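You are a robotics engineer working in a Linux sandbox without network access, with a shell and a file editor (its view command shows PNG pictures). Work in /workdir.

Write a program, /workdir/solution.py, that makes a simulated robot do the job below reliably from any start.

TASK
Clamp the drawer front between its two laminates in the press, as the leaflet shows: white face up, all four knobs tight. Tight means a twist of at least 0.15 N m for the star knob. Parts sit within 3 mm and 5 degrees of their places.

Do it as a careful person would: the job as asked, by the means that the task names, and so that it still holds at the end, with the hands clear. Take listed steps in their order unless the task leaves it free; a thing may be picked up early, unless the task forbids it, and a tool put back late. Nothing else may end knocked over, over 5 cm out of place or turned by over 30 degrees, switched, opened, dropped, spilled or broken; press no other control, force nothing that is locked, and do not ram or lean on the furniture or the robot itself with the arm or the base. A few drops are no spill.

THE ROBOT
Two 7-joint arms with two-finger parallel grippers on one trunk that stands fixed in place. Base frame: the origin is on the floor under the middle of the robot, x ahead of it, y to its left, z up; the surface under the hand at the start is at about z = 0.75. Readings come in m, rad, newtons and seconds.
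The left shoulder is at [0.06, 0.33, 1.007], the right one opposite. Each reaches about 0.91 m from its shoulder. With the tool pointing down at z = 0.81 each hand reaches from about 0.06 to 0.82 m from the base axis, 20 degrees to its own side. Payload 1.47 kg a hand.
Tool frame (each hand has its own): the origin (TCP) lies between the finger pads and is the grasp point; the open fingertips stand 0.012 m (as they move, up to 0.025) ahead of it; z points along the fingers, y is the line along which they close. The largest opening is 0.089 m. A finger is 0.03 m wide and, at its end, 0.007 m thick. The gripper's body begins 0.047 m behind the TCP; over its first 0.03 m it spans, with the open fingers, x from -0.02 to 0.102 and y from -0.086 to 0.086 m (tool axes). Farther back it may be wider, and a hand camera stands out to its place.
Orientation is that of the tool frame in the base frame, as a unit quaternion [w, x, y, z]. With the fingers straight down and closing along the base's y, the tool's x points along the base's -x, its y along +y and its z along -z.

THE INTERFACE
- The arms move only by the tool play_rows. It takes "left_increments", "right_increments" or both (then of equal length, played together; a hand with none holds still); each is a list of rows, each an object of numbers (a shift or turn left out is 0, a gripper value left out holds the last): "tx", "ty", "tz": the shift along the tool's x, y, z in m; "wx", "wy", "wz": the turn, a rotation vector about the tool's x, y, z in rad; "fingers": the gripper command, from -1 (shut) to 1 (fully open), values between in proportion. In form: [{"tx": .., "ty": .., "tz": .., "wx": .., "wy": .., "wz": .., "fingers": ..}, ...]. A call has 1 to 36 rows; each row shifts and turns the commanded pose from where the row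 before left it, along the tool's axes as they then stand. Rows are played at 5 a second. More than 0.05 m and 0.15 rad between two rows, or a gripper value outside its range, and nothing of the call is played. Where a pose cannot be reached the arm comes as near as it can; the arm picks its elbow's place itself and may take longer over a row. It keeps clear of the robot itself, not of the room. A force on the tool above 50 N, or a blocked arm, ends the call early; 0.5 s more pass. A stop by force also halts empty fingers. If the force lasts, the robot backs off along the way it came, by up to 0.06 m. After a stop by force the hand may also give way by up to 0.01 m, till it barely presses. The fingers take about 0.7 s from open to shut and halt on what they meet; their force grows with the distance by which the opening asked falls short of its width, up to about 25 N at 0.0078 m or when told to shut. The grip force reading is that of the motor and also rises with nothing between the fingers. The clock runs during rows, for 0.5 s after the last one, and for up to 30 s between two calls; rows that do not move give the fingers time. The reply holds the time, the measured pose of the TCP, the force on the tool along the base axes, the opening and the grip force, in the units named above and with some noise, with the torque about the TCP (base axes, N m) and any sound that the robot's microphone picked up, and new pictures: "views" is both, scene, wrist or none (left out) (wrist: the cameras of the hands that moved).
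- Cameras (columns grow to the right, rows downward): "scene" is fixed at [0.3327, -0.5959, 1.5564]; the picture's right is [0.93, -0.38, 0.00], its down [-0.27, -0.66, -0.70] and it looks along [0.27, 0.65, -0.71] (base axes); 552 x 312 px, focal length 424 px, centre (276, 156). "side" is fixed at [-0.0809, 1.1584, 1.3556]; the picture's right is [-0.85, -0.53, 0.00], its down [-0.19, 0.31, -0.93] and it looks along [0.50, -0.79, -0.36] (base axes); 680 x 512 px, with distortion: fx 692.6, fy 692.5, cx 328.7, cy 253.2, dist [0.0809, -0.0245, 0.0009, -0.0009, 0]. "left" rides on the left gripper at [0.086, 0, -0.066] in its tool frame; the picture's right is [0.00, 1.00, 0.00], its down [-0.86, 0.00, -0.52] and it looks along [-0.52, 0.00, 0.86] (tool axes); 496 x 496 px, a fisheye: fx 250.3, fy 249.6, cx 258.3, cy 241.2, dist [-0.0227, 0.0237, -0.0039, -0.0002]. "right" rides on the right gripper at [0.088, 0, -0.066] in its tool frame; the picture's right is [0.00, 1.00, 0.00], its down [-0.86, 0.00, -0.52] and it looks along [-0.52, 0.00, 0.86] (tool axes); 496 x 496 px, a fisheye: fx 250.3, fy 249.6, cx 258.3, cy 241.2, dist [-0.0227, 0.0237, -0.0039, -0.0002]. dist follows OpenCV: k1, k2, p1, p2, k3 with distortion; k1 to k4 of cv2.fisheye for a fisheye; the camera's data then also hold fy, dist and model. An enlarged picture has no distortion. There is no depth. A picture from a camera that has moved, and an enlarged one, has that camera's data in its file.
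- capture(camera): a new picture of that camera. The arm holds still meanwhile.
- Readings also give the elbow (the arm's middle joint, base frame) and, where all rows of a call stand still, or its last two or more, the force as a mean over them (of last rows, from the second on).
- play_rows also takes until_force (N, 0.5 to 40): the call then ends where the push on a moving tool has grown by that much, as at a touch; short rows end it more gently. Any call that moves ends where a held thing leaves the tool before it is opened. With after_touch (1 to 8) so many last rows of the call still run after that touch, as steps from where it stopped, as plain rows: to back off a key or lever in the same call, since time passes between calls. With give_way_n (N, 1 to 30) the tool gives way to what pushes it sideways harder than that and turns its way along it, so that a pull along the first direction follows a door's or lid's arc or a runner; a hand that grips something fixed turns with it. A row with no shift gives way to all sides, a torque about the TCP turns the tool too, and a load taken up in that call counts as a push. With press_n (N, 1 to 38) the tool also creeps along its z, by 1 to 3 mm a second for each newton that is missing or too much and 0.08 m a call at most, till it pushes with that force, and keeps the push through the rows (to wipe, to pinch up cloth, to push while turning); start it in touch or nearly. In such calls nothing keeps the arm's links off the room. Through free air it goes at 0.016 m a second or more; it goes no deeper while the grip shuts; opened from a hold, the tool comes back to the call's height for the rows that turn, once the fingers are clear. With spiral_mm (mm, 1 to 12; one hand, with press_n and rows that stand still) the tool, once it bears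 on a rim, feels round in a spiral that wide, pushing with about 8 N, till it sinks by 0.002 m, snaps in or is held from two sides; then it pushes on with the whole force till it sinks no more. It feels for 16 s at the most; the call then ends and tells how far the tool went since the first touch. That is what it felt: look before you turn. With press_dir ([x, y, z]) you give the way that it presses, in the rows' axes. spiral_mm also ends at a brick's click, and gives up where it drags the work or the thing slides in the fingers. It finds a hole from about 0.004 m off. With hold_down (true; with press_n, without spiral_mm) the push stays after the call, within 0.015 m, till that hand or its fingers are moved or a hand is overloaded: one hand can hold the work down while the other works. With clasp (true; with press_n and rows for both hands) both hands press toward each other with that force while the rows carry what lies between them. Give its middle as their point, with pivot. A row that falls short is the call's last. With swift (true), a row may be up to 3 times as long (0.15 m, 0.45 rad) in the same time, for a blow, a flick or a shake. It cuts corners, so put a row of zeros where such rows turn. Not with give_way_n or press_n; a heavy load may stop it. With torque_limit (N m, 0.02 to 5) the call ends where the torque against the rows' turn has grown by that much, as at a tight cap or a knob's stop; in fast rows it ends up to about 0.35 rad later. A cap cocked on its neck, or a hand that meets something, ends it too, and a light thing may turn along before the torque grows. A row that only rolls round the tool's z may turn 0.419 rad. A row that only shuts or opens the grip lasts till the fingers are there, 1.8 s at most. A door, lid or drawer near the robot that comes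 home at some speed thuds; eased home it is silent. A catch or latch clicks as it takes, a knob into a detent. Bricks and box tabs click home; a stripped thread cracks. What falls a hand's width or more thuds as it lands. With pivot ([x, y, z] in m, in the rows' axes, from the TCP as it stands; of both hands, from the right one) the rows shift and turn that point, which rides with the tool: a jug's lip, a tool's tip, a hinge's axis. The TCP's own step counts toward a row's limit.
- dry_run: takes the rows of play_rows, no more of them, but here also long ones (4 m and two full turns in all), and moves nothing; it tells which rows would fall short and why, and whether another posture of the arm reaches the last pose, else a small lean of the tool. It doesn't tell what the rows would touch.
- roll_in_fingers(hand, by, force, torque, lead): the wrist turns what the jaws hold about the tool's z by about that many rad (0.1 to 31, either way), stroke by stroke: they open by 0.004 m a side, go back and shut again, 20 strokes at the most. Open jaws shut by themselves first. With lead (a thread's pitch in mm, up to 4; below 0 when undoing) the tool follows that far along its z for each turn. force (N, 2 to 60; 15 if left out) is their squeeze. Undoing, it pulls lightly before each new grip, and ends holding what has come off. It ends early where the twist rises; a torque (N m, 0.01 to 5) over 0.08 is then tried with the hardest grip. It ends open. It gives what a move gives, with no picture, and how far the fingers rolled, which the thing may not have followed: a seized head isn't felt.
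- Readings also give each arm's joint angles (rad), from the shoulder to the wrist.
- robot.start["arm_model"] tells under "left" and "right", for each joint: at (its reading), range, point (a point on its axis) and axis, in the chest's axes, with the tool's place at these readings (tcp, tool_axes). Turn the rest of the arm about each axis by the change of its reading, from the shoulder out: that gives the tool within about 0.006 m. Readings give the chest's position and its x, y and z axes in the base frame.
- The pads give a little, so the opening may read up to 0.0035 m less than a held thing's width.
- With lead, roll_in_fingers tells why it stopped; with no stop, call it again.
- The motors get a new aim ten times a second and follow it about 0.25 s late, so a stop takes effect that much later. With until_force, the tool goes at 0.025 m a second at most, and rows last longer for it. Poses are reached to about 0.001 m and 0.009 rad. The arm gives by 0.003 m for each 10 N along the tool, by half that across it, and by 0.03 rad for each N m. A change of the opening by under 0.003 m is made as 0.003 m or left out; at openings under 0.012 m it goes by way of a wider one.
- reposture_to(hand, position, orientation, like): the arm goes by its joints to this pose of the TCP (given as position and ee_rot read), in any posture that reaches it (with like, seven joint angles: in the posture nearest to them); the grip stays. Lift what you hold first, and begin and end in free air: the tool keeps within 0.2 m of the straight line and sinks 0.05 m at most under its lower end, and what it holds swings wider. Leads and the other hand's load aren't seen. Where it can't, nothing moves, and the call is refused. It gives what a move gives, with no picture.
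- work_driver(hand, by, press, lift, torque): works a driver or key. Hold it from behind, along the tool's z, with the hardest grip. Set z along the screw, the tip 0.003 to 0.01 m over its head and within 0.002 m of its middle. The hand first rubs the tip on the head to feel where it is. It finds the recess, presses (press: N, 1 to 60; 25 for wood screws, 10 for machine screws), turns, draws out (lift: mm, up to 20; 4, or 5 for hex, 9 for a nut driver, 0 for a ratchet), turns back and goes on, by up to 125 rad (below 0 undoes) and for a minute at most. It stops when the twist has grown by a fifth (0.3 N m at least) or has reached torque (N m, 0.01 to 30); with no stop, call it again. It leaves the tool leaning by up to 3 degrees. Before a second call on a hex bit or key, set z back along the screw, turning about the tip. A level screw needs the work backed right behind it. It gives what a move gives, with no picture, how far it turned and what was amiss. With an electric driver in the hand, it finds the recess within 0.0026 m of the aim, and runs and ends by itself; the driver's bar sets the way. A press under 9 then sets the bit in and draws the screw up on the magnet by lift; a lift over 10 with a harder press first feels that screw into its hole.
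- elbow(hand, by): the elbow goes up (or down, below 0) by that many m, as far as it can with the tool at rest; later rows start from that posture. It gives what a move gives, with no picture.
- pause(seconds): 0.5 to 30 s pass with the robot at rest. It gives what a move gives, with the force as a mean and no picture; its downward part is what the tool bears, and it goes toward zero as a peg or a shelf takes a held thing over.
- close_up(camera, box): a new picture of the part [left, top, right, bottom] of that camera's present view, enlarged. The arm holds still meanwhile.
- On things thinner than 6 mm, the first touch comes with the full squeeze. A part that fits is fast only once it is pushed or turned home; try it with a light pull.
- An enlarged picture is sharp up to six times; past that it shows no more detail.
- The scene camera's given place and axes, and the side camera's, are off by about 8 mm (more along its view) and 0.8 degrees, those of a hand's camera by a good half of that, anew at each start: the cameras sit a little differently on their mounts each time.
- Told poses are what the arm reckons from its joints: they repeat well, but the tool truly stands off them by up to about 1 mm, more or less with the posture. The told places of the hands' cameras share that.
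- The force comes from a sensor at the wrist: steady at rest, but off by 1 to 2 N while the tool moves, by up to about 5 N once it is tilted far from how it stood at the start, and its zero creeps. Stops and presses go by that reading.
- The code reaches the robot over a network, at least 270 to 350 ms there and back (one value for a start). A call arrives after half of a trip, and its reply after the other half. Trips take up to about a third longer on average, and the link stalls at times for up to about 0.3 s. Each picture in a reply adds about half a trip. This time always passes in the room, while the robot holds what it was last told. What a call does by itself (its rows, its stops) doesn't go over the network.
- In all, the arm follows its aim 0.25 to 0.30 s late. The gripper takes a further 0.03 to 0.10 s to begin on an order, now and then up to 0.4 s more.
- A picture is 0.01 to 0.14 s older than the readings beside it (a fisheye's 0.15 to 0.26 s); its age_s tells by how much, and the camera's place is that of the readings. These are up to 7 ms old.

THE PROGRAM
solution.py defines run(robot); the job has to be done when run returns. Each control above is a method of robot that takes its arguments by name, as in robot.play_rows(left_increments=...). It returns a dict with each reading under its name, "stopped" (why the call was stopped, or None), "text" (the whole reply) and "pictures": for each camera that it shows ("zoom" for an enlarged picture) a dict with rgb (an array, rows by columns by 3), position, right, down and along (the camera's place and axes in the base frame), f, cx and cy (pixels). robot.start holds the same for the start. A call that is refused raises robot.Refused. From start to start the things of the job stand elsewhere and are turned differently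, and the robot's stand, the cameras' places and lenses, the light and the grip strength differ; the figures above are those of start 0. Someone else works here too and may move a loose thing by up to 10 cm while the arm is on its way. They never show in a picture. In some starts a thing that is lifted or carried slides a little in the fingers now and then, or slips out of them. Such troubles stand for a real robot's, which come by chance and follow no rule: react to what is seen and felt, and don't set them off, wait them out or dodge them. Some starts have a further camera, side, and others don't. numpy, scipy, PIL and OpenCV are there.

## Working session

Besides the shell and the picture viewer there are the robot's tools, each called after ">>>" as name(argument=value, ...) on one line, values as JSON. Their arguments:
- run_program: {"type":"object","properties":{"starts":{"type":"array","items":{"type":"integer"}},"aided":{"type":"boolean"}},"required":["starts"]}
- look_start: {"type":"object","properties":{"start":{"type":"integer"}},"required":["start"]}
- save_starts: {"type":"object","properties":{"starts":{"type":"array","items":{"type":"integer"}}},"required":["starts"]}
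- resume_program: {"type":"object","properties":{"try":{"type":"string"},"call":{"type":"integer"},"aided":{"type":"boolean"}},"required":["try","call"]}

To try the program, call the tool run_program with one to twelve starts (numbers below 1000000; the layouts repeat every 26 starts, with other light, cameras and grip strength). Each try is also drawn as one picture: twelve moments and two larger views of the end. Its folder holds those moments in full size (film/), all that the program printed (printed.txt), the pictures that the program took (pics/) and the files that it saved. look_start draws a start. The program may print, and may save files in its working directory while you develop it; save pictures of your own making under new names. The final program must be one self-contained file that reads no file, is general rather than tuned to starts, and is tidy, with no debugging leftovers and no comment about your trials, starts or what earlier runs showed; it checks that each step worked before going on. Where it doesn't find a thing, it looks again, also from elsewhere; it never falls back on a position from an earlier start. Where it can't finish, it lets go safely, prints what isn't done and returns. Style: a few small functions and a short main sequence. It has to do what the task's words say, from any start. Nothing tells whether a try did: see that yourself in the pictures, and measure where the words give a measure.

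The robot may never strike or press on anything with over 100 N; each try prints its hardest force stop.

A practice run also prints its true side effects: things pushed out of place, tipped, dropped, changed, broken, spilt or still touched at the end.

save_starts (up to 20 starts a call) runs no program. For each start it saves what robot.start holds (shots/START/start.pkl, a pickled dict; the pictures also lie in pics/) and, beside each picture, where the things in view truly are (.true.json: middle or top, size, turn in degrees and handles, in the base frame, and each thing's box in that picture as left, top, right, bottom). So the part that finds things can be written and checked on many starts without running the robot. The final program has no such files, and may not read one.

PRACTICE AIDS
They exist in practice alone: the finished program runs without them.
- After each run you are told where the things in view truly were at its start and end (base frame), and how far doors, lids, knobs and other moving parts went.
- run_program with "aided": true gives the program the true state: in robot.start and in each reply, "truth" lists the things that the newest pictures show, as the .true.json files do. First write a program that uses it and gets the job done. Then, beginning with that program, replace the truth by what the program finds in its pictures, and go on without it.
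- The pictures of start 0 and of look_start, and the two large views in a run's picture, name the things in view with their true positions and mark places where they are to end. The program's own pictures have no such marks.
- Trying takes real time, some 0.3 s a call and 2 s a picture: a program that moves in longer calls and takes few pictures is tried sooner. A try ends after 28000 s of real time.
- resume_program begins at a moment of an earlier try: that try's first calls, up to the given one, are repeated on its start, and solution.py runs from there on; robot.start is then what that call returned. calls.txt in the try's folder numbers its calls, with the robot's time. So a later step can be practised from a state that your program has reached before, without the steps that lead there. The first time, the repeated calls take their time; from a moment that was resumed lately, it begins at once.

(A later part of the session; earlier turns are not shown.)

```bash
cd /workdir && cat dev/b_arm.py
```

```text
# ---------------------------------------------------------------- arms

CRUISE = 0.945      # height of the TCP at which a held part clears the loaded press
STRIDE = 0.045      # length of a row through free air
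STILL = {"tx": 0.0}


class Setback(Exception):
    """A step went wrong and may be tried again."""


class Unfinished(Exception):
    """The job can't go on."""


def level_unit(angle):
    return np.array([np.cos(angle), np.sin(angle)])


def fingers(opening):
    return {"fingers": float(np.clip(opening / 0.0445 - 1, -1, 1))}


def tool_at(x, y, z, yaw, lean=0.0):
    """Fingers down, the camera on the side that yaw points to, the fingers leaning that way."""
    return frame(x, y, z, yaw, -lean, np.pi)


def backed(tool, by):
    """A pose that far above the tool's, on the line along which the jaws slide off what they hold."""
    way = [0, 0, 1] - tool[2, 1] * tool[:3, 1]
    return frame(*by * way / norm(way)) @ tool


class Arm:
    def __init__(self, robot, side):
        self.robot, self.side, self.sign = robot, side, 1 if side == "left" else -1
        self.shoulder = robot.start["chest position"] + np.array([0.06, 0.33 * self.sign, 0])
        self.lens = robot.start["pictures"][side]
        self.note(robot.start)
        self.mount, self.cast, self.parked = np.eye(4), np.ones(3), False
        self.seat = inv(self.tool) @ View(self.lens, self.mount, self.cast, self.tool, self.opening).told
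        self.load = None    # what the jaws are at, in the tool's frame

    def note(self, reply):
        """Keeps a reply's readings, and tells whether its call ran to the end."""
        w, x, y, z = reply[self.side + "_ee_rot"]
        self.tool = pose_of(reply[self.side + "_position"], Rotation.from_quat([x, y, z, w]))
        self.opening, self.reply = reply[self.side + "_width"], reply
        return not reply["stopped"]

    def swing(self, tool):
        """The wrist's turn: 0 with the camera away from the shoulder, its ends near half a turn."""
        return (heading(tool[:, 0]) - heading(tool[:3, 3] - self.shoulder) + np.pi) % (2 * np.pi) - np.pi

    def spare(self, tool):
        """How much farther the arm could stretch at this pose."""
        along = tool[:3, 2]
        flange = tool[:3, 3] - 0.2465 * along - self.shoulder
        out = flange - (flange @ along) * along
        return 0.640 - norm(flange - 0.076 * out / norm(out))

    def within_reach(self, tool):
        """A pose, drawn toward the shoulder as far as the arm needs."""
        while self.spare(tool) < 0:
            tool = frame(*0.003 * level_unit(heading(self.shoulder - tool[:3, 3]))) @ tool
        return tool

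    def gap_to(self, pose, lever):
        """How far the tool is from a pose; a turn counts as the shift that it gives at that lever."""
        return norm(untwist(inv(pose) @ self.tool) * [1, 1, 1, lever, lever, lever])

    def play(self, rows, **options):
        self.parked = False
        return all(self.note(self.robot.play_rows(**{self.side + "_increments": rows[i:i + 36]}, **options))
                   for i in range(0, len(rows), 36))

    def poses_through(self, goals, step):
        """Poses along straight lines through the goals, with the wrist turning the way that it can."""
        def numbers(tool):
            _, pitch, roll = Rotation.from_matrix(tool[:3, :3] * [1, -1, -1]).as_euler("ZYX")
            return np.r_[tool[:3, 3], heading(tool[:3, 3] - self.shoulder) + self.swing(tool), pitch, roll + np.pi]

        stops, poses = [numbers(tool) for tool in goals], [goals[0]]
        for a, b in zip(stops, stops[1:]):
            count = int(np.ceil(max(norm((b - a)[:3]) / step, abs(b - a)[3:].sum() / 0.14) - 0.001))
            poses += [frame(*x) for x in np.linspace(a, b, count + 1)[1:]]
        return poses

    def rows_through(self, goals, step):
        poses = self.poses_through([self.tool, *goals], step)
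        return [dict(zip(("tx", "ty", "tz", "wx", "wy", "wz"), untwist(inv(a) @ b).tolist()))
                for a, b in zip(poses, poses[1:])]

    def move(self, *goals):
        """Goes through the goals, and keeps to that way where the arm falls short of a pose on it."""
        way = self.poses_through([self.tool, *goals], STRIDE)[1:]
        while way:
            if not self.play(self.rows_through(way[:32], STRIDE)[:34] + [STILL] * 2):
                raise Setback(f"the {self.side} arm was stopped: {self.reply['stopped']}")
            gaps = [self.gap_to(pose, 0.15) - 0.0005 * i for i, pose in enumerate(way[:32])]
            if min(gaps) > 0.05:
                raise Setback(f"the {self.side} arm can't follow its way")
            del way[:np.argmin(gaps) + 1]

    def way_to(self, goal, step):
        """Gets the arm ready for a journey, and gives its poses at cruising height; it turns only while fairly upright."""
        turn, lift, _, _, forearm, bend, _ = self.reply[self.side + "_joint angles"]
        folded = (lift < 0.05 or abs(turn) > 1.7) and norm((goal[:3, 3] - self.shoulder)[:2]) > 0.48
        if folded or abs(forearm) > 1.8 or bend < -0.1:
            self.unfold(heading(goal[:3, 3] - self.shoulder), self.swing(goal))
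        first, last = (raised(tool, max(0.0, CRUISE - tool[2, 3])) for tool in (self.tool, goal))
        eased = [tool if tool[2, 2] < -0.8 else tool_at(*tool[:3, 3], heading(tool[:, 0])) for tool in (first, last)]
        return [self.within_reach(tool) for tool in self.poses_through([first, *eased, last], step)]

    def travel(self, goal, opening):
        """Takes the empty hand up, across and down to the goal, with the jaws never wider than they will be there."""
        if opening < self.opening - 0.002:
            self.jaws(opening)
        self.move(*self.way_to(goal, STRIDE), goal)
        if opening > self.opening + 0.002:
            self.jaws(opening)

    def carry(self, goal, around):
        """Takes the load to the goal no higher than the way needs, so that it wouldn't fall far."""
        way = self.way_to(goal, 0.03)
        heights = [self.tool[2, 3], *maximum_filter1d([around.safe_height(self, tool) for tool in way], 3), goal[2, 3]]
        self.move(*[raised(tool, min(max(heights[:i + 2]), max(heights[i + 1:])) - tool[2, 3])
                    for i, tool in enumerate(way)], goal)

    def settle(self, goal):
        """Comes down on a nearby goal as exactly as the joints allow."""
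        self.move(raised(goal, 0.008), goal)
        for _ in range(2):
            if apart(self.tool, goal) > 5e-4:
                self.move(goal)
        if self.gap_to(goal, 0.06) > 0.004:
            raise Setback(f"the {self.side} arm fell short")

    def lower(self, goal, force=5):
        """Goes gently toward the goal until it touches something. Returns how far above the goal it is."""
        self.play(self.rows_through([goal], 0.003), until_force=force)
        return self.tool[2, 3] - goal[2, 3]

    def bear_down(self, rows, force, **options):
        self.play(rows, press_n=force, press_dir=(-self.tool[2, :3]).tolist(), **options)

    def feel_in(self):
        """Feels round for the way on, where a hole has come down beside its stud."""
        self.bear_down([STILL] * 5, 8, spiral_mm=4)

    def jaws(self, opening):
        self.play([fingers(opening)])

    def width(self):
        return width_of(self.load.part, inv(self.load.pose))

    def holds(self):
        return abs(self.opening - self.width()) < 0.0045

    def let_go(self):
        """Opens the jaws, the less the nearer one finger is to the ground, and draws them back."""
        self.jaws(self.width() + 0.011 - 0.007 * abs(self.tool[2, 1]))
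        self.load = None
        self.move(backed(self.tool, 0.055))

    def park(self):
        if not self.parked:
            self.travel(tool_at(0.38, 0.50 * self.sign, 1.04, 0.3 * self.sign), self.opening)
            self.parked = True

    def unfold(self, out, swing=0.0):
        """Brings the elbow up and ahead, high over the bench: a folded arm would wind up on reaching out."""
        self.move(raised(self.tool, max(0.0, 1.01 - self.tool[2, 3])))
        tool = tool_at(*self.shoulder[:2] + 0.51 * level_unit(out), 1.03, out + np.clip(swing, -2.5, 2.5))
        x, y, z, w = Rotation.from_matrix(tool[:3, :3]).as_quat().tolist()
        try:
            reply = self.robot.reposture_to(hand=self.side, position=tool[:3, 3].tolist(), orientation=[w, x, y, z],
                                            like=[0.0, 0.3, 0.0, 1.8, 0.0, 1.2, float(swing * self.sign)])
        except self.robot.Refused:
            return
        if not self.note(reply):
            raise Setback(f"the {self.side} arm was stopped: {reply['stopped']}")

    def overlook(self, point, height, swing=0.0, aside=0.0):
        """Brings the camera to that height over the point, or aside of it, as nearly as the arm reaches."""
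        out = heading(point - self.shoulder)
        lean = 0.0 if aside else 0.25 * max(np.cos(swing), 0.2)
        for back in np.arange(0, 0.4, 0.02):
            eye = point[:2] + aside * level_unit(out + swing) - back * level_unit(out)
            tool = tool_at(*eye, BOARD + height, out + swing, lean) @ frame(*-self.seat[:3, 3])
            tool = tool @ frame(yaw=self.swing(tool) - np.clip(self.swing(tool), -2.8, 2.8))
            if self.spare(tool) > 0.01:
                break
        self.travel(tool, 0.089)

    def look(self, points, margin):
        """A view that just takes in the points, with a margin in metres round them."""
        local = moved(inv(self.tool @ self.seat @ self.mount), points)
        rays, pad = local[:, :2] / np.maximum(local[:, 2:], 0.02), margin / np.median(norm(local, axis=1))
        (left, top), (right, bottom) = (rays.min(0) - pad).clip(-1.6, 0.9), (rays.max(0) + pad).clip(-0.9, 1.6)
        x, y = (left + right) / 2, (top + bottom) / 2
        sides = np.array([[left, y], [x, top], [right, y], [x, bottom]])
        off = norm(sides, axis=1)[:, None] + 1e-9
        pixels = sides * np.arctan(off) / off * self.lens["f"] + [self.lens["cx"], self.lens["cy"]]
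        box = pixels[range(4), [0, 1, 0, 1]].clip(0, self.lens["rgb"].shape[0])
        picture = self.robot.close_up(camera=self.side, box=box.round().tolist())["pictures"]["zoom"]
        return View(picture, self.mount, self.cast, self.tool, self.opening)

    def look_round(self, point, span):
        return self.look(point + span * np.array([[1, 0, 0], [-1, 0, 0], [0, 1, 0], [0, -1, 0]]), 0.0)


# ---------------------------------------------------------------- grasps

GAP = 0.013     # the jaws open this much wider than the part
BERTH = 0.017   # a carried part keeps this far off everything

# The fingers' lean, and where along the fingertips' edge the part's middle lies.
STYLES = [(0, 0), (0, -0.007), (0, 0.007), (0.2, -0.008), (0.38, -0.009), (0.55, -0.009)]


def grasp_of(part, lean=0.0, offset=0.0):
    """The tool's pose in the frame of an upright part that it holds."""
    return tool_at(0, 0, part.tips + (0.015 + offset) * np.sin(lean), 0, lean) @ frame(-offset, 0, -fingertip(part.width))


def width_of(part, grasp):
    return part.width * norm(grasp[:2, 1]) + part.height * abs(grasp[2, 1])


def closing_lines(thing):
    """The lines along which the jaws may close on a thing, each with how far the fingertips may pass its middle."""
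    part, axes, deep = thing.part, thing.pose[:3, :3].T, (0.004, 0.008)
    if part.round:
        lines = [frame(yaw=heading(axes[2]), pitch=np.arccos(axes[2, 2].clip(-1, 1))) @ spin for spin in part.spins]
        return list(product([line[:3, 1] for line in lines if abs(line[2, 1]) < 0.05], deep))
    sides = [line for line in (*axes[1:], *-axes[1:]) if abs(line[2]) < 0.82]
    diagonals = np.array(list(product((part.width, -part.width), (part.height, -part.height)))) @ axes[1:]
    diagonals = [line for line in diagonals / norm(diagonals[0]) if abs(line[2]) < abs(axes[1:, 2]).min() - 0.15]
    return [*product(sides, deep if part.tips < 0 else (0.0, *deep)), *product(diagonals, deep)]


def odd_grasps(thing):
    """Grasps along the middle line of a thing that lies askew or hemmed in, and how far the fingertips pass that line."""
    part, end, up = thing.part, thing.part.points[:, 0].max(), np.array([0, 0, 1])
    shifts = (-0.011, 0, 0.011) if part.round else (0.006 - end, *np.linspace(0.017 - end, end - 0.017, 9), end - 0.006)
    for (line, depth), shift, lean in product(closing_lines(thing), shifts, (0, -0.3, 0.3, -0.55, 0.6)):
        ahead = np.cross(up, line) / norm(np.cross(up, line))
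        tool = pose_of(thing.middle(), Rotation.from_matrix(np.c_[ahead, line, np.cross(ahead, line)])) @ frame(pitch=lean)
        tool = tool @ frame(x=shift) if part.round else frame(*shift * thing.pose[:3, 0]) @ tool
        grasp = inv(thing.pose) @ tool
        yield grasp @ frame(z=depth - fingertip(width_of(part, grasp))), depth


def hand_corners(tool, opening):
    boxes = hand_boxes(opening)
    return moved(tool, np.vstack([boxes[:, corner, [0, 1, 2]] for corner in product((0, 1), repeat=3)]))


class Surroundings:
    """The things and points that a hand must keep off, and the poses that it has tried among them."""

    def __init__(self, things, points, tried):
        self.things, self.tried = things, tried
        self.points = np.vstack([points] + [thing.points()[::2] for thing in things])

    def tries(self, tool):
        return sum(abs(tool - earlier)[:3].max() < 0.1 and apart(tool, earlier) < 0.005 for earlier in self.tried)

    def gap(self, pose, boxes, level):
        """The least distance between boxes in that pose and what stands higher than the level."""
        near = self.points[(self.points[:, 2] > level) & (norm(self.points - pose[:3, 3], axis=1) < 0.24)]
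        local = moved(inv(pose), near)[:, None]
        return norm(np.maximum(0, np.maximum(boxes[:, 0] - local, local - boxes[:, 1])), axis=2).min(initial=0.1)

    def room(self, tool, opening):
        """The least distance between the hand and what stands higher than its fingertips."""
        tips = moved(tool, list(product((-0.015, 0.015), (-opening / 2, opening / 2), [fingertip(opening)])))
        return self.gap(tool, hand_boxes(opening), tips[:, 2].min() - 5e-4)

    def safe_height(self, arm, tool):
        """The least height of the TCP at which a hand and its load pass well clear of everything."""
        lowest = np.vstack([hand_corners(tool, arm.opening), moved(tool, arm.load.points())])[:, 2].min()
        bodies = (frame(), hand_boxes(arm.opening)), (arm.load.pose, arm.load.part.boxes())
        for lift in np.arange(BOARD + BERTH - lowest, 0.04, 0.004)[::-1]:
            if any(self.gap(raised(tool, lift - 0.004) @ pose, boxes, BOARD + 0.001) < BERTH for pose, boxes in bodies):
                break
        return tool[2, 3] + lift

    def merit(self, arm, tool, opening):
        """How well a pose suits the arm and the surroundings; below 0 it won't do."""
        spare = min(arm.spare(tool), arm.spare(raised(tool, CRUISE - tool[2, 3])))
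        swing, lean = abs(arm.swing(tool)), np.arccos(np.clip(-tool[2, 2], -1, 1))
        if spare < 0 or lean > 0.95 or swing > (2.92 if lean < 0.1 else 1.9):
            return -1.0
        corners, sky = hand_corners(tool, opening), tool[:3, 3] + [0, 0, 50]
        clear = self.room(tool, opening)
        if clear < 0.0012 or any(thing.hides(sky, corners).any() for thing in self.things):
            return -1.0
        return 1.5 + 200 * min(clear, 0.005) + 60 * min(clear, 0.012) + 15 * min(spare, 0.02) - 1.2 * lean - 0.03 * swing ** 2

    def best_spin(self, arm, thing, grasp):
        """The best of a thing's like-looking turns for a grasp of it, as (merit, turn)."""
        opening = width_of(thing.part, grasp) + GAP
        return max(((self.merit(arm, thing.pose @ spin @ grasp, opening), spin) for spin in thing.part.spins),
                   key=lambda option: option[0])
```

```bash
cd /workdir && cat dev/a_vision.py
```

```text
"""Loads the laminate press as its leaflet shows and tightens the four star knobs.

Everything is located with the hand cameras, by fitting the edges of simple solid models.
Poses are 4 x 4 matrices in the base frame; a part's origin is the middle of its underside.
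"""
from dataclasses import dataclass
from functools import lru_cache
from itertools import product

import cv2
import numpy as np
from numpy.linalg import inv, norm
from scipy.ndimage import maximum_filter1d
from scipy.optimize import least_squares
from scipy.spatial.transform import Rotation

TABLE, BOARD = 0.750, 0.768


# ---------------------------------------------------------------- geometry

def frame(x=0.0, y=0.0, z=0.0, yaw=0.0, pitch=0.0, roll=0.0):
    return pose_of([x, y, z], Rotation.from_euler("ZYX", [yaw, pitch, roll]))


def pose_of(position, rotation):
    pose = np.eye(4)
    pose[:3, :3], pose[:3, 3] = rotation.as_matrix(), position
    return pose


def twist(vector):
    return pose_of(vector[:3], Rotation.from_rotvec(vector[3:]))


def untwist(pose):
    return np.r_[pose[:3, 3], Rotation.from_matrix(pose[:3, :3]).as_rotvec()]


def moved(pose, points):
    return np.asarray(points) @ pose[:3, :3].T + pose[:3, 3]


def raised(pose, by):
    return frame(z=by) @ pose


def heading(vector):
    return np.arctan2(vector[1], vector[0])


def apart(a, b):
    return norm(a[:2, 3] - b[:2, 3])


def behind(eye, points, boxes):
    """Which points are hidden from the eye by any of the boxes, each given by two corners."""
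    a, b = (boxes - eye).transpose(1, 2, 0)[..., None] / (points - eye + 1e-12).T[:, None]
    enter, leave = np.minimum(a, b).max(0), np.maximum(a, b).min(0)
    return ((enter < leave) & (enter < 1) & (leave > 0)).any(0)


class Prism:
    """An upright solid, or a hole, with a counter-clockwise outline."""

    def __init__(self, ring, tangents, low, high, hole=False):
        self.ring, self.low, self.high, self.hole = ring, low, high, hole
        self.tangents = np.c_[tangents / norm(tangents, axis=1)[:, None], np.zeros(len(ring))]
        self.box = [np.r_[ring.min(0), low] + 5e-4, np.r_[ring.max(0), high] - 5e-4]

    def rim(self, z):
        return np.c_[self.ring, np.full(len(self.ring), z)]

    def edges(self, eye):
        """Rows of point and direction along the edges that show from the eye."""
        facing = np.cross(eye - self.rim(0), self.tangents)[:, 2] > 0
        facing &= not self.hole
        rows = [np.c_[self.rim(self.high), self.tangents][facing | (eye[2] > self.high)],
                np.c_[self.rim(self.low), self.tangents][(facing | (eye[2] < self.low)) & (self.low < self.high)]]
        heights = np.arange(self.low + 0.0016, self.high - 0.0005, np.clip((self.high - self.low) / 9, 0.001, 0.003))
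        for i in np.flatnonzero(facing != np.roll(facing, 1)):
            corner = (self.ring[i] + self.ring[i - 1]) / 2
            rows.append(np.reshape([[*corner, z, 0, 0, 1] for z in heights], (-1, 6)))
        return np.vstack(rows)


def block(length, width, low, high, at=(0, 0)):
    corners = np.array([[1, 1], [-1, 1], [-1, -1], [1, -1], [1, 1]]) * [length / 2, width / 2] + at
    sides = [np.linspace(a, b, int(np.clip(norm(b - a) / 0.003, 8, 30))) for a, b in zip(corners, corners[1:])]
    return Prism(np.vstack(sides), np.vstack([np.gradient(side, axis=0) for side in sides]), low, high)


def disc(radius, low, high, at=(0, 0), lobes=0.0, hole=False):
    angle = np.linspace(0, 2 * np.pi, 60 if radius > 0.005 else 20, endpoint=False)
    ring = (radius - lobes * np.cos(6 * angle))[:, None] * np.c_[np.sin(-angle), np.cos(angle)] + at
    return Prism(ring, np.roll(ring, -1, 0) - np.roll(ring, 1, 0), low, high, hole)


@dataclass(eq=False)
class Part:
    name: str
    solids: list
    width: float = 0.0      # between the jaws, which close along the part's y
    tips: float = 0.0       # height of the fingertips over the part's underside
    ways: int = 2           # turns about its z that look alike
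    rests: tuple = ()       # pitch and roll of the ways it may lie after a fall

    def __post_init__(self):
        self.points = np.vstack([s.rim(z) for s in self.solids for z in np.linspace(s.low, s.high, 3)])
        self.height, self.radius = self.points[:, 2].max(), norm(self.points[:, :2], axis=1).max()
        self.grain = float(np.clip(self.radius / 25, 0.0006, 0.0016))
        self.round = self.ways > 2
        self.spins = [frame(yaw=np.radians(spin)) for spin in range(0, 360, 15 if self.round else 180)]

    def boxes(self, but=None):
        return np.reshape([solid.box for solid in self.solids if solid is not but and not solid.hole], (-1, 2, 3))

    def edges(self, eye):
        """Points and directions of the edges that show from the eye, all in the part's frame."""
        rows = [(solid, solid.edges(eye)) for solid in self.solids]
        rows = np.vstack([edge[~behind(eye, edge[:, :3], self.boxes(but=solid))] for solid, edge in rows])
        foreshortened = norm(np.cross(rows[:, 3:], eye / norm(eye)), axis=1)
        evenly = np.diff(np.cumsum(foreshortened).round(), prepend=0) > 0
        return rows[evenly, :3], rows[evenly, 3:]


@dataclass(eq=False)
class Thing:
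    part: Part
    pose: np.ndarray
    score: float = 1.0

    def points(self):
        return moved(self.pose, self.part.points)

    def middle(self):
        return moved(self.pose, [0, 0, self.part.height / 2])

    def hides(self, eye, points):
        return behind(moved(inv(self.pose), eye), moved(inv(self.pose), points), self.part.boxes())

    def cuts(self, other, depth):
        """Whether the other thing reaches deeper than that into this one."""
        local, boxes = moved(inv(self.pose), other.points())[:, None], self.part.boxes()
        return ((local > boxes[:, 0] + depth) & (local < boxes[:, 1] - depth)).all(2).any()

    def holds_middle_of(self, other):
        room = np.ptp(self.part.points, axis=0) / 2 + [0.005, 0.005, 0.015 if other.part is self.part else 0.004]
        return (abs((other.middle() - self.middle()) @ self.pose[:3, :3]) < room).all()


# ---------------------------------------------------------------- the kit

STUDS = [(-0.048, 0.045), (-0.048, -0.045), (0.048, 0.045), (0.048, -0.045)]
STUD_TOP, GUIDE_TOP = 0.110, 0.059
PRESS = Part("press", [block(0.132, 0.200, 0.022, 0.022), block(0.056, 0.172, 0.032, 0.032),
                       *[block(0.070, 0.0052, 0.059, 0.059, (0, y)) for y in (-0.0916, 0.0916)],
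                       *[disc(0.004, 0.030, STUD_TOP - 0.001, at) for at in STUDS]])
LOADED_PRESS = Part("press without its bed", PRESS.solids[:1] + PRESS.solids[2:])
STUD = Part("stud", [disc(0.004, 0.097, STUD_TOP - 0.001), disc(0.003, STUD_TOP, STUD_TOP)])
RISER_PLACES = [(0.010, y) for y in (0.160, 0.246, 0.332, -0.160)]
FIXTURES = Part("bench, board, press, risers and corner stops", [
    block(2, 2, -0.1, TABLE - BOARD), block(0.49, 0.74, -0.1, 0, (0.125, 0)),
    block(0.132, 0.200, 0, 0.022), block(0.056, 0.172, 0, 0.032), *PRESS.solids[4:],
    *[block(0.070, 0.005, 0.022, GUIDE_TOP, (0, y)) for y in (-0.0916, 0.0916)],
    *[block(0.006, 0.022, 0.022, GUIDE_TOP, at) for at in product((-0.032, 0.032), (-0.081, 0.081))],
    *[block(0.012, 0.034, 0, 0.010, (x + side, y)) for x, y in RISER_PLACES for side in (-0.055, 0.055)],
    *[block(0.032, 0.032, 0, 0.010, at) for at in product((-0.061, 0.061), (-0.095, 0.095))]])

PROPPED = ((0.3, 0), (0, 0.35), (0.6, 0), (0, 0.8))
BROWN = Part("brown laminate", [block(0.170, 0.056, 0, 0.0015)], 0.056, -0.003, rests=PROPPED)
FRONT = Part("drawer front", [block(0.170, 0.056, 0, 0.015)], 0.056, 0.003, rests=PROPPED)
WHITE = Part("white laminate", [block(0.170, 0.056, 0, 0.0015)], 0.056, -0.003, rests=PROPPED)
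BLOCK = Part("red block", [block(0.170, 0.056, 0, 0.018)], 0.056, 0.004, rests=PROPPED)
BAR = Part("bar", [block(0.126, 0.022, 0, 0.018), *[disc(0.0047, 0, 0.018, (x, 0), hole=True) for x in (-0.048, 0.048)]],
           0.022, 0.004, rests=((0, 1.57), (0.35, 0), (0.35, 1.57), (0, 0.7)))
SPACER = Part("spacer", [disc(0.011, 0, 0.010), disc(0.0047, 0, 0.010, hole=True)],
              0.022, 0.0015, 60, rests=((1.57, 0), (0.6, 0)))
KNOB = Part("knob", [disc(0.0168, 0.010, 0.022, lobes=0.0022), disc(0.010, 0, 0.010), disc(0.0046, 0, 0.022, hole=True)],
            0.038, 0.008, 6, rests=((3.14, 0), (0.77, 0), (1.57, 0), (2.6, 0)))

COLOURS = {BROWN: (98, 78, 64), FRONT: (194, 181, 153), WHITE: (210, 218, 216), BLOCK: (165, 103, 93)}
BOARD_COLOUR = (108, 122, 108)

# Where each part goes, in the press's frame, in the leaflet's order.
STEPS = [(BROWN, frame(z=0.032, yaw=np.pi / 2)), (FRONT, frame(z=0.0335, yaw=np.pi / 2)),
         (WHITE, frame(z=0.0485, yaw=np.pi / 2)), (BLOCK, frame(z=0.050, yaw=np.pi / 2)),
         *[(BAR, frame(y=y, z=0.068)) for y in (0.045, -0.045)],
         *[(SPACER, frame(*at, 0.086)) for at in STUDS], *[(KNOB, frame(*at, 0.102)) for at in STUDS]]

# The heights that each part lies on when nothing has disturbed it.
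RISERS = BOARD + 0.010
LEVELS = {**dict.fromkeys(COLOURS, [RISERS]), **dict.fromkeys((BAR, SPACER, KNOB), [BOARD, TABLE])}

# Points on the leaflet, on the board's rim and on a fence before the tools beside the board, in the press's frame.
KEEP_OFF = [*[[0.177 + 0.5 * up, y, 0.866 * up] for up in np.linspace(0, 0.3, 21) for y in np.linspace(-0.21, 0.21, 29)],
            *product([-0.12], np.linspace(-0.37, 0.37, 150), [0]), *product(np.linspace(-0.12, 0.37, 100), [-0.37, 0.37], [0]),
            *product(np.linspace(-0.3, 0.3, 41), [0.445], np.linspace(0, 0.2, 14))]


def fingertip(opening):
    """How far the fingertips stand ahead of the TCP."""
    return np.interp(opening, [0, 0.022, 0.036, 0.055, 0.07, 0.089], [0.0245, 0.025, 0.0243, 0.022, 0.0186, 0.012])


def hand_boxes(opening):
    """Corners of boxes round the hand, in the tool frame; the last two hold the camera."""
    tip, jaw = fingertip(opening), opening / 2
    link = np.linspace([0, jaw + 0.011, tip - 0.050], [0, 0.048 + 0.4 * opening, tip - 0.069 - 0.2 * opening], 7)
    finger = np.array([[[-0.015, jaw, tip - 0.010], [0.015, jaw + 0.008, tip]],
                       [[-0.015, jaw, -0.047], [0.015, jaw + 0.014, tip - 0.010]],
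                       *[[point - [0.007, 0.005, 0.005], point + [0.007, 0.005, 0.005]] for point in link]])
    rest = [[[-0.022, -0.053, -0.080], [0.024, 0.053, -0.047]], [[-0.055, -0.058, -0.25], [0.04, 0.058, -0.08]],
            [[0.040, -0.010, -0.140], [0.075, 0.010, -0.090]], [[0.074, -0.018, -0.11], [0.114, 0.018, -0.060]]]
    return np.vstack([finger, np.sort(finger * [1, -1, 1], axis=1), rest])


# ---------------------------------------------------------------- vision

class View:
    """An enlarged picture from a hand camera, with the hand's state at that moment."""

    def __init__(self, picture, mount, cast, tool, opening):
        axes = np.transpose([picture[key] for key in ("right", "down", "along")])
        self.told = pose_of(picture["position"], Rotation.from_matrix(axes))
        self.cast, self.tool, self.opening = cast, tool, opening
        self.focal, self.centre = picture["f"], np.array([picture["cx"], picture["cy"]])
        self.image = np.sqrt(np.asarray(picture["rgb"], np.float32))
        self.correct(mount)

    def correct(self, mount):
        """Takes the camera to sit that far off its told place."""
        self.camera = self.told @ mount
        self.eye = self.camera[:3, 3]

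    def pixels(self, points, camera=None):
        local = moved(inv(self.camera if camera is None else camera), points)
        return local[..., :2] / np.maximum(local[..., 2:], 1e-3) * self.focal + self.centre

    def pixel_size(self, point):
        return abs(moved(inv(self.camera), point)[2]) / self.focal

    @lru_cache(maxsize=16)
    def blurred(self, blur):
        return cv2.GaussianBlur(self.image, (0, 0), blur)

    def colours(self, points, blur=0.8):
        """Colours at a two-dimensional array of points."""
        u = self.pixels(points).astype(np.float32)
        return cv2.remap(self.blurred(round(blur, 1)), u[..., 0], u[..., 1], cv2.INTER_LINEAR, borderMode=cv2.BORDER_REPLICATE)

    def shows(self, points, others=()):
        """Which points are in the picture and hidden neither by the hand nor by the other things."""
        u = self.pixels(points)
        seen = ((u > 3) & (u < np.array(self.image.shape[1::-1]) - 4)).all(1)
        eye, local = moved(inv(self.tool), self.eye), moved(inv(self.tool), points)
        seen &= ~behind(eye, local, hand_boxes(self.opening)[:-3] + [[-0.001], [0.001]])
        for other in others:
            seen &= ~other.hides(self.eye, points)
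        return seen


def edge_responses(view, centre, z, grain, half, others):
    """A level map round the centre of how well the picture shows an edge, for 12 edge directions."""
    x, y = np.mgrid[-half:half + 1, -half:half + 1] * grain
    points = np.dstack([x + centre[0], y + centre[1], np.full(x.shape, z)])
    ortho = view.colours(points, max(0.7, 0.6 * grain / view.pixel_size(points[half, half])))
    gradient = np.gradient(ortho, axis=0) + 1j * np.gradient(ortho, axis=1)
    doubled = (gradient ** 2).sum(2)
    coarse = points[::4, ::4]
    shown = view.shows(coarse.reshape(-1, 3), others).reshape(coarse.shape[:2])
    doubled *= cv2.resize(shown.astype(np.float32), x.shape) / (abs(doubled) + 0.06)
    return [cv2.GaussianBlur(-(doubled * np.exp(-2j * angle)).real.astype(np.float32), (0, 0), 0.8)
            for angle in np.arange(12) * np.pi / 12]


def matches(view, part, centre, half, turns, others):
    """For each turn of a part, a level map round the centre of how well the picture shows its edges."""
    margin, maps = int(norm(part.points, axis=1).max() / part.grain) + 2, {}
    scores = np.zeros((len(turns), 2 * half + 1, 2 * half + 1), np.float32)
    ray = (centre - view.eye) / (centre - view.eye)[2]
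    for score, turn in zip(scores, turns):
        points, directions = (moved(turn, x) for x in part.edges(moved(inv(turn), view.eye - centre)))
        bearings = np.round(heading((directions - directions[:, 2:] * ray).T) * 12 / np.pi).astype(int) % 12
        cells = np.round(points / [part.grain, part.grain, 0.002]).astype(int) + [margin, margin, 0]
        for (i, j, level), bearing in zip(cells, bearings):
            if level not in maps:
                maps[level] = edge_responses(view, centre, centre[2] + 0.002 * level, part.grain, half + margin, others)
            score += maps[level][bearing][i:i + 2 * half + 1, j:j + 2 * half + 1]
        score /= len(cells)
    return scores


def scan(views, part, centre, span, count, tilt=frame(), others=()):
    """The likeliest poses of a part with that tilt at the centre's height, up to span from it."""
    yaws = np.arange(0, 2 * np.pi / (part.ways if abs(tilt[2, 2]) > 0.999 else 1), 3 * part.grain / part.radius)
    turns, half = [frame(yaw=yaw) @ tilt for yaw in yaws], int(span / part.grain)
    scores = sum(matches(view, part, centre, half, turns, others) for view in views) / len(views)
    best, poses = scores.max(0), []
    while len(poses) < count and best.max() > 0.15:
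        i, j = np.unravel_index(best.argmax(), best.shape)
        poses.append(frame(*centre + np.array([i - half, j - half, 0]) * part.grain) @ turns[scores[:, i, j].argmax()])
        cv2.circle(best, (int(j), int(i)), 10, 0, -1)
    return poses


def edges_in(view, part, pose, others):
    """A part's edge points that the view shows, with the picture's directions along and across the edges."""
    points, along = part.edges(moved(inv(pose), view.eye))
    points, along = moved(pose, points), along @ pose[:3, :3].T
    seen = view.shows(points, others)
    seen &= seen.sum() > max(12, 0.15 * len(seen))
    rays = points[seen] - view.eye
    across = np.cross(along[seen], rays)
    along = np.cross(rays, across)
    return points[seen], *(x / (norm(x, axis=1)[:, None] + 1e-12) for x in (along, across))


def edge_offsets(view, points, directions, normals, reach):
    """How far along each normal the picture's nearest clear edge lies, and whether there is one."""
    size = view.pixel_size(points.mean(0))
    width = max(size, 1.5e-4)
    reach = max(reach, 2 * width)
    steps = np.arange(-reach - width, reach + 1.25 * width, width / 2)
    line = points[:, None] + steps[None, :, None] * normals[:, None]
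    profile = np.mean([view.colours(line + k * width * directions[:, None], 0.8 * width / size)
                       for k in (-3, -1.5, 0, 1.5, 3)], axis=0)
    slope, steps = norm(profile[:, 2:] - profile[:, :-2], axis=2), steps[1:-1]
    before, peak, after = slope[:, :-2], slope[:, 1:-1], slope[:, 2:]
    merit = np.sqrt(peak) * (peak >= before) * (peak >= after) * np.exp(-(steps[1:-1] / reach) ** 2)
    at = np.arange(len(points)), merit.argmax(1)
    fraction = (before - after)[at] / np.minimum(2 * (before - 2 * peak + after)[at], -1e-6)
    return steps[1:-1][at[1]] + fraction.clip(-1, 1) * width / 2, (merit[at] > 0) & (peak[at] > 0.22)


def agreement(view, thing, others=()):
    """How well the picture shows a thing's edges: on the whole, and along their weakest stretch. 1 is best."""
    points, along, across = edges_in(view, thing.part, thing.pose, others)
    if not len(points):
        return 0.0, 0.0
    size = view.pixel_size(points.mean(0))
    width = max(size, 2e-4)
    grid = [points + width * (i * across + j * along) for i in range(-2, 3) for j in range(-2, 3)]
    patch = view.colours(np.array(grid), 0.8 * width / size).reshape(5, 5, -1, 3)
    a = np.average(((patch[2:, 1:-1] - patch[:-2, 1:-1]) ** 2).sum(3).mean(1), 0, [1, 2, 1])
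    b = np.average(((patch[1:-1, 2:] - patch[1:-1, :-2]) ** 2).sum(3).mean(1), 0, [1, 2, 1])
    each, stretch = (a - b) / (a + b + 0.1), max(3, len(points) // 6)
    return each.mean(), np.convolve(each, np.ones(stretch) / stretch, "valid").min()


def clarity(views, thing, others):
    return np.mean([agreement(view, thing, others) for view in views])


def fit(views, part, start, slack, reach=0.003, others=()):
    """Draws a part's edges onto the pictures'. Slack is the doubt in the start along and about the base's axes."""
    shift, pose, stiffness = np.zeros(6), start, np.diag(np.array(slack) ** -2.0)
    for span in np.geomspace(reach, 0.0008, 6):
        rows = [np.zeros((0, 8))]
        for view in views:
            points, along, across = edges_in(view, part, pose, others)
            if len(points):
                offsets, found = edge_offsets(view, points, along, across, span)
                rows.append(np.c_[across, np.cross(points - pose[:3, 3], across), offsets, found / len(found)])
        rows, step = np.vstack(rows), np.zeros(6)
        jacobian, offsets, weights = rows[:, :6], rows[:, 6], rows[:, 7] / 1e-4 ** 2
        for _ in range(6):
            weighted = jacobian.T * weights / (1 + (1.5 * (offsets - jacobian @ step) / span) ** 2) ** 2
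            step = np.linalg.solve(weighted @ jacobian + stiffness, weighted @ offsets - stiffness @ shift)
        shift += step
        pose = pose_of(start[:3, 3] + shift[:3], Rotation.from_rotvec(shift[3:]) * Rotation.from_matrix(start[:3, :3]))
    return Thing(part, pose, np.mean([agreement(view, Thing(part, pose), others)[0] for view in views]))


def colour_cast(views, press):
    """How a camera tints things, judged by the bare board beside the press; toned down, as glare has no tint."""
    bare = moved(press, list(product((-0.085, -0.078, 0.078, 0.085), np.linspace(-0.06, 0.06, 9), [0])))
    seen = [view.colours(bare[None], 2.0)[0][view.shows(bare, [Thing(FIXTURES, press)])] for view in views]
    return (np.median(np.vstack(seen), axis=0) ** 2 / BOARD_COLOUR) ** 0.7


def colour_fits(view, thing):
    """Whether the top of a slab looks more like its own kind than like the other slabs."""
    if thing.part not in COLOURS:
        return True
    top = moved(thing.pose, thing.part.points * [0.7, 0.7, 0] + [0, 0, thing.part.height])
    seen = np.median(view.colours(top[None], 2.0)[0], axis=0) ** 2 + 1

    def unlike(part):
        red, green, blue = np.log(seen / view.cast / COLOURS[part])
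        return norm([red - green, blue - green, 0.25 * green])

    return min(COLOURS, key=unlike) is thing.part


def detect(view, part, centre, span, count, others):
    """Things of one part that lie flat at the centre's height, the clearest first."""
    found = []
    for start in scan([view], part, centre, span, count):
        seen = fit([view], part, start, [0.005, 0.005, 0.0004, 0.002, 0.002, 0.2], 2.5 * part.grain, others).pose
        thing = Thing(part, frame(*seen[:2, 3], centre[2], heading(seen[:, 0])))
        thing.score = clarity([view], thing, others)
        plain = view.shows(thing.points(), others).mean() > 0.5
        if thing.score > (0.4 if part.round else 0.5) and plain and colour_fits(view, thing):
            found.append(thing)
    return sorted(found, key=lambda thing: -thing.score)


def distinct(things):
    """The clearest things, without those that share a place with a clearer one."""
    kept = []
    for thing in sorted(things, key=lambda thing: -thing.score):
        if not any(thing.holds_middle_of(other) or other.holds_middle_of(thing) for other in kept):
            kept.append(thing)
    return kept


ADRIFT = [0.01, 0.01, 0.01, 0.2, 0.2, 0.2]


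def guesses(view, part, tilt, centre, span, others):
    """The likeliest poses, at any height and near that tilt, that one view suggests for a part."""
    levels = BOARD - moved(tilt, part.points)[:, 2].min() + np.arange(-0.018, 0.1, 0.018 if part.round else 0.009)
    found = [fit([view], part, start, ADRIFT, 3 * part.grain, others) for z in levels
             for start in scan([view], part, np.r_[centre[:2], z], span, 8 if part.round else 2, tilt)]
    return distinct([thing for thing in found if thing.score > 0.45 and plausible(thing, view, others, 0.01)])[:8]


def plausible(thing, view, others, depth=0.003):
    return colour_fits(view, thing) and not any(other.cuts(thing, depth) for other in others)


def triangulate(views, guess, eye, others):
    """Slides a guess along its line of sight to where the views agree, and fits it to them all."""
    ray = (guess.middle() - eye) / norm(guess.middle() - eye)
    slid = [Thing(guess.part, frame(*step * ray) @ guess.pose) for step in np.arange(-0.036, 0.037, 0.002)]
    start = max(slid, key=lambda thing: sum(agreement(view, thing, others)[0] for view in views if view.eye is not eye))
    return fit(views, guess.part, start.pose, ADRIFT, 3 * guess.part.grain, others)


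def grounded(views, part, tilt, centre, span, others):
    """The poses with that tilt on the table or the board that all the views together suggest."""
    lowest = moved(tilt, part.points)[:, 2].min()
    starts = [start for z in (TABLE, BOARD) for start in scan(views, part, np.r_[centre[:2], z - lowest], span, 50, tilt, others)]
    starts = [start for start in starts if plausible(Thing(part, start), views[0], others)]
    return [fit(views, part, start, [0.003, 0.003, 0.0005, 0.05, 0.05, 0.2], 3 * part.grain, others) for start in starts]


def locate(views, part, centre, span, others):
    """Things of one part in any pose round the centre, the clearest first."""
    found = []
    for pitch, roll in [(0, 0), *part.rests]:
        search = part, frame(pitch=pitch, roll=roll), centre, span, others
        found += [triangulate(views, guess, view.eye, others) for view in views for guess in guesses(view, *search)]
        found += grounded(views, *search) if part.round else []
    for thing in found:
        thing.score = clarity(views, thing, others)
    return distinct([thing for thing in found if thing.score > 0.25 and plausible(thing, views[0], others)])


def fit_press(view, starts, reach):
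    fits = [fit([view], PRESS, start, [0.01, 0.01, 0.01, 0.01, 0.01, 0.05], reach) for start in starts]
    return max(fits, key=lambda thing: thing.score, default=None)


def spot_press(view, centre, span):
    """The press as a camera sees it whose seat on the hand is not yet known, or None."""
    levels = BOARD + np.linspace(-0.018, 0.018, 7)
    best = fit_press(view, [start for z in levels for start in scan([view], PRESS, np.r_[centre[:2], z], span, 1)], 0.005)
    if best is None or best.score < 0.5:
        return None
    return best.pose if best.pose[0, 0] > 0 else best.pose @ frame(yaw=np.pi)


def reconcile(sightings):
    """The camera's seat and the press's pose that best explain (view, press as seen) at several turns of the hand."""
    points = PRESS.points[::7]

    def misses(x):
        press = moved(frame(x[6], x[7], BOARD, x[8]), points)
        rows = [(view.pixels(press, view.told @ twist(x[:6])) - view.pixels(moved(seen, points))).ravel()
                for view, seen in sightings]
        return np.concatenate(rows + [x[:6] / 0.005])

    first = sightings[0][1]
    x = least_squares(misses, np.r_[np.zeros(6), first[:2, 3], heading(first[:, 0])], x_scale=1e-3, loss="soft_l1").x
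    return twist(x[:6]), frame(x[6], x[7], BOARD, x[8])


def calibrate(sightings):
    """The camera's true seat and the press's pose; each better seat makes for better sightings."""
    mount, press = reconcile(sightings)
    for _ in range(3):
        for view, _ in sightings:
            view.correct(mount)
        starts = [raised(press, z) for z in (-0.003, 0, 0.003)]
        mount, press = reconcile([(view, fit_press(view, starts, 0.002).pose) for view, _ in sightings])
    return mount, press
```

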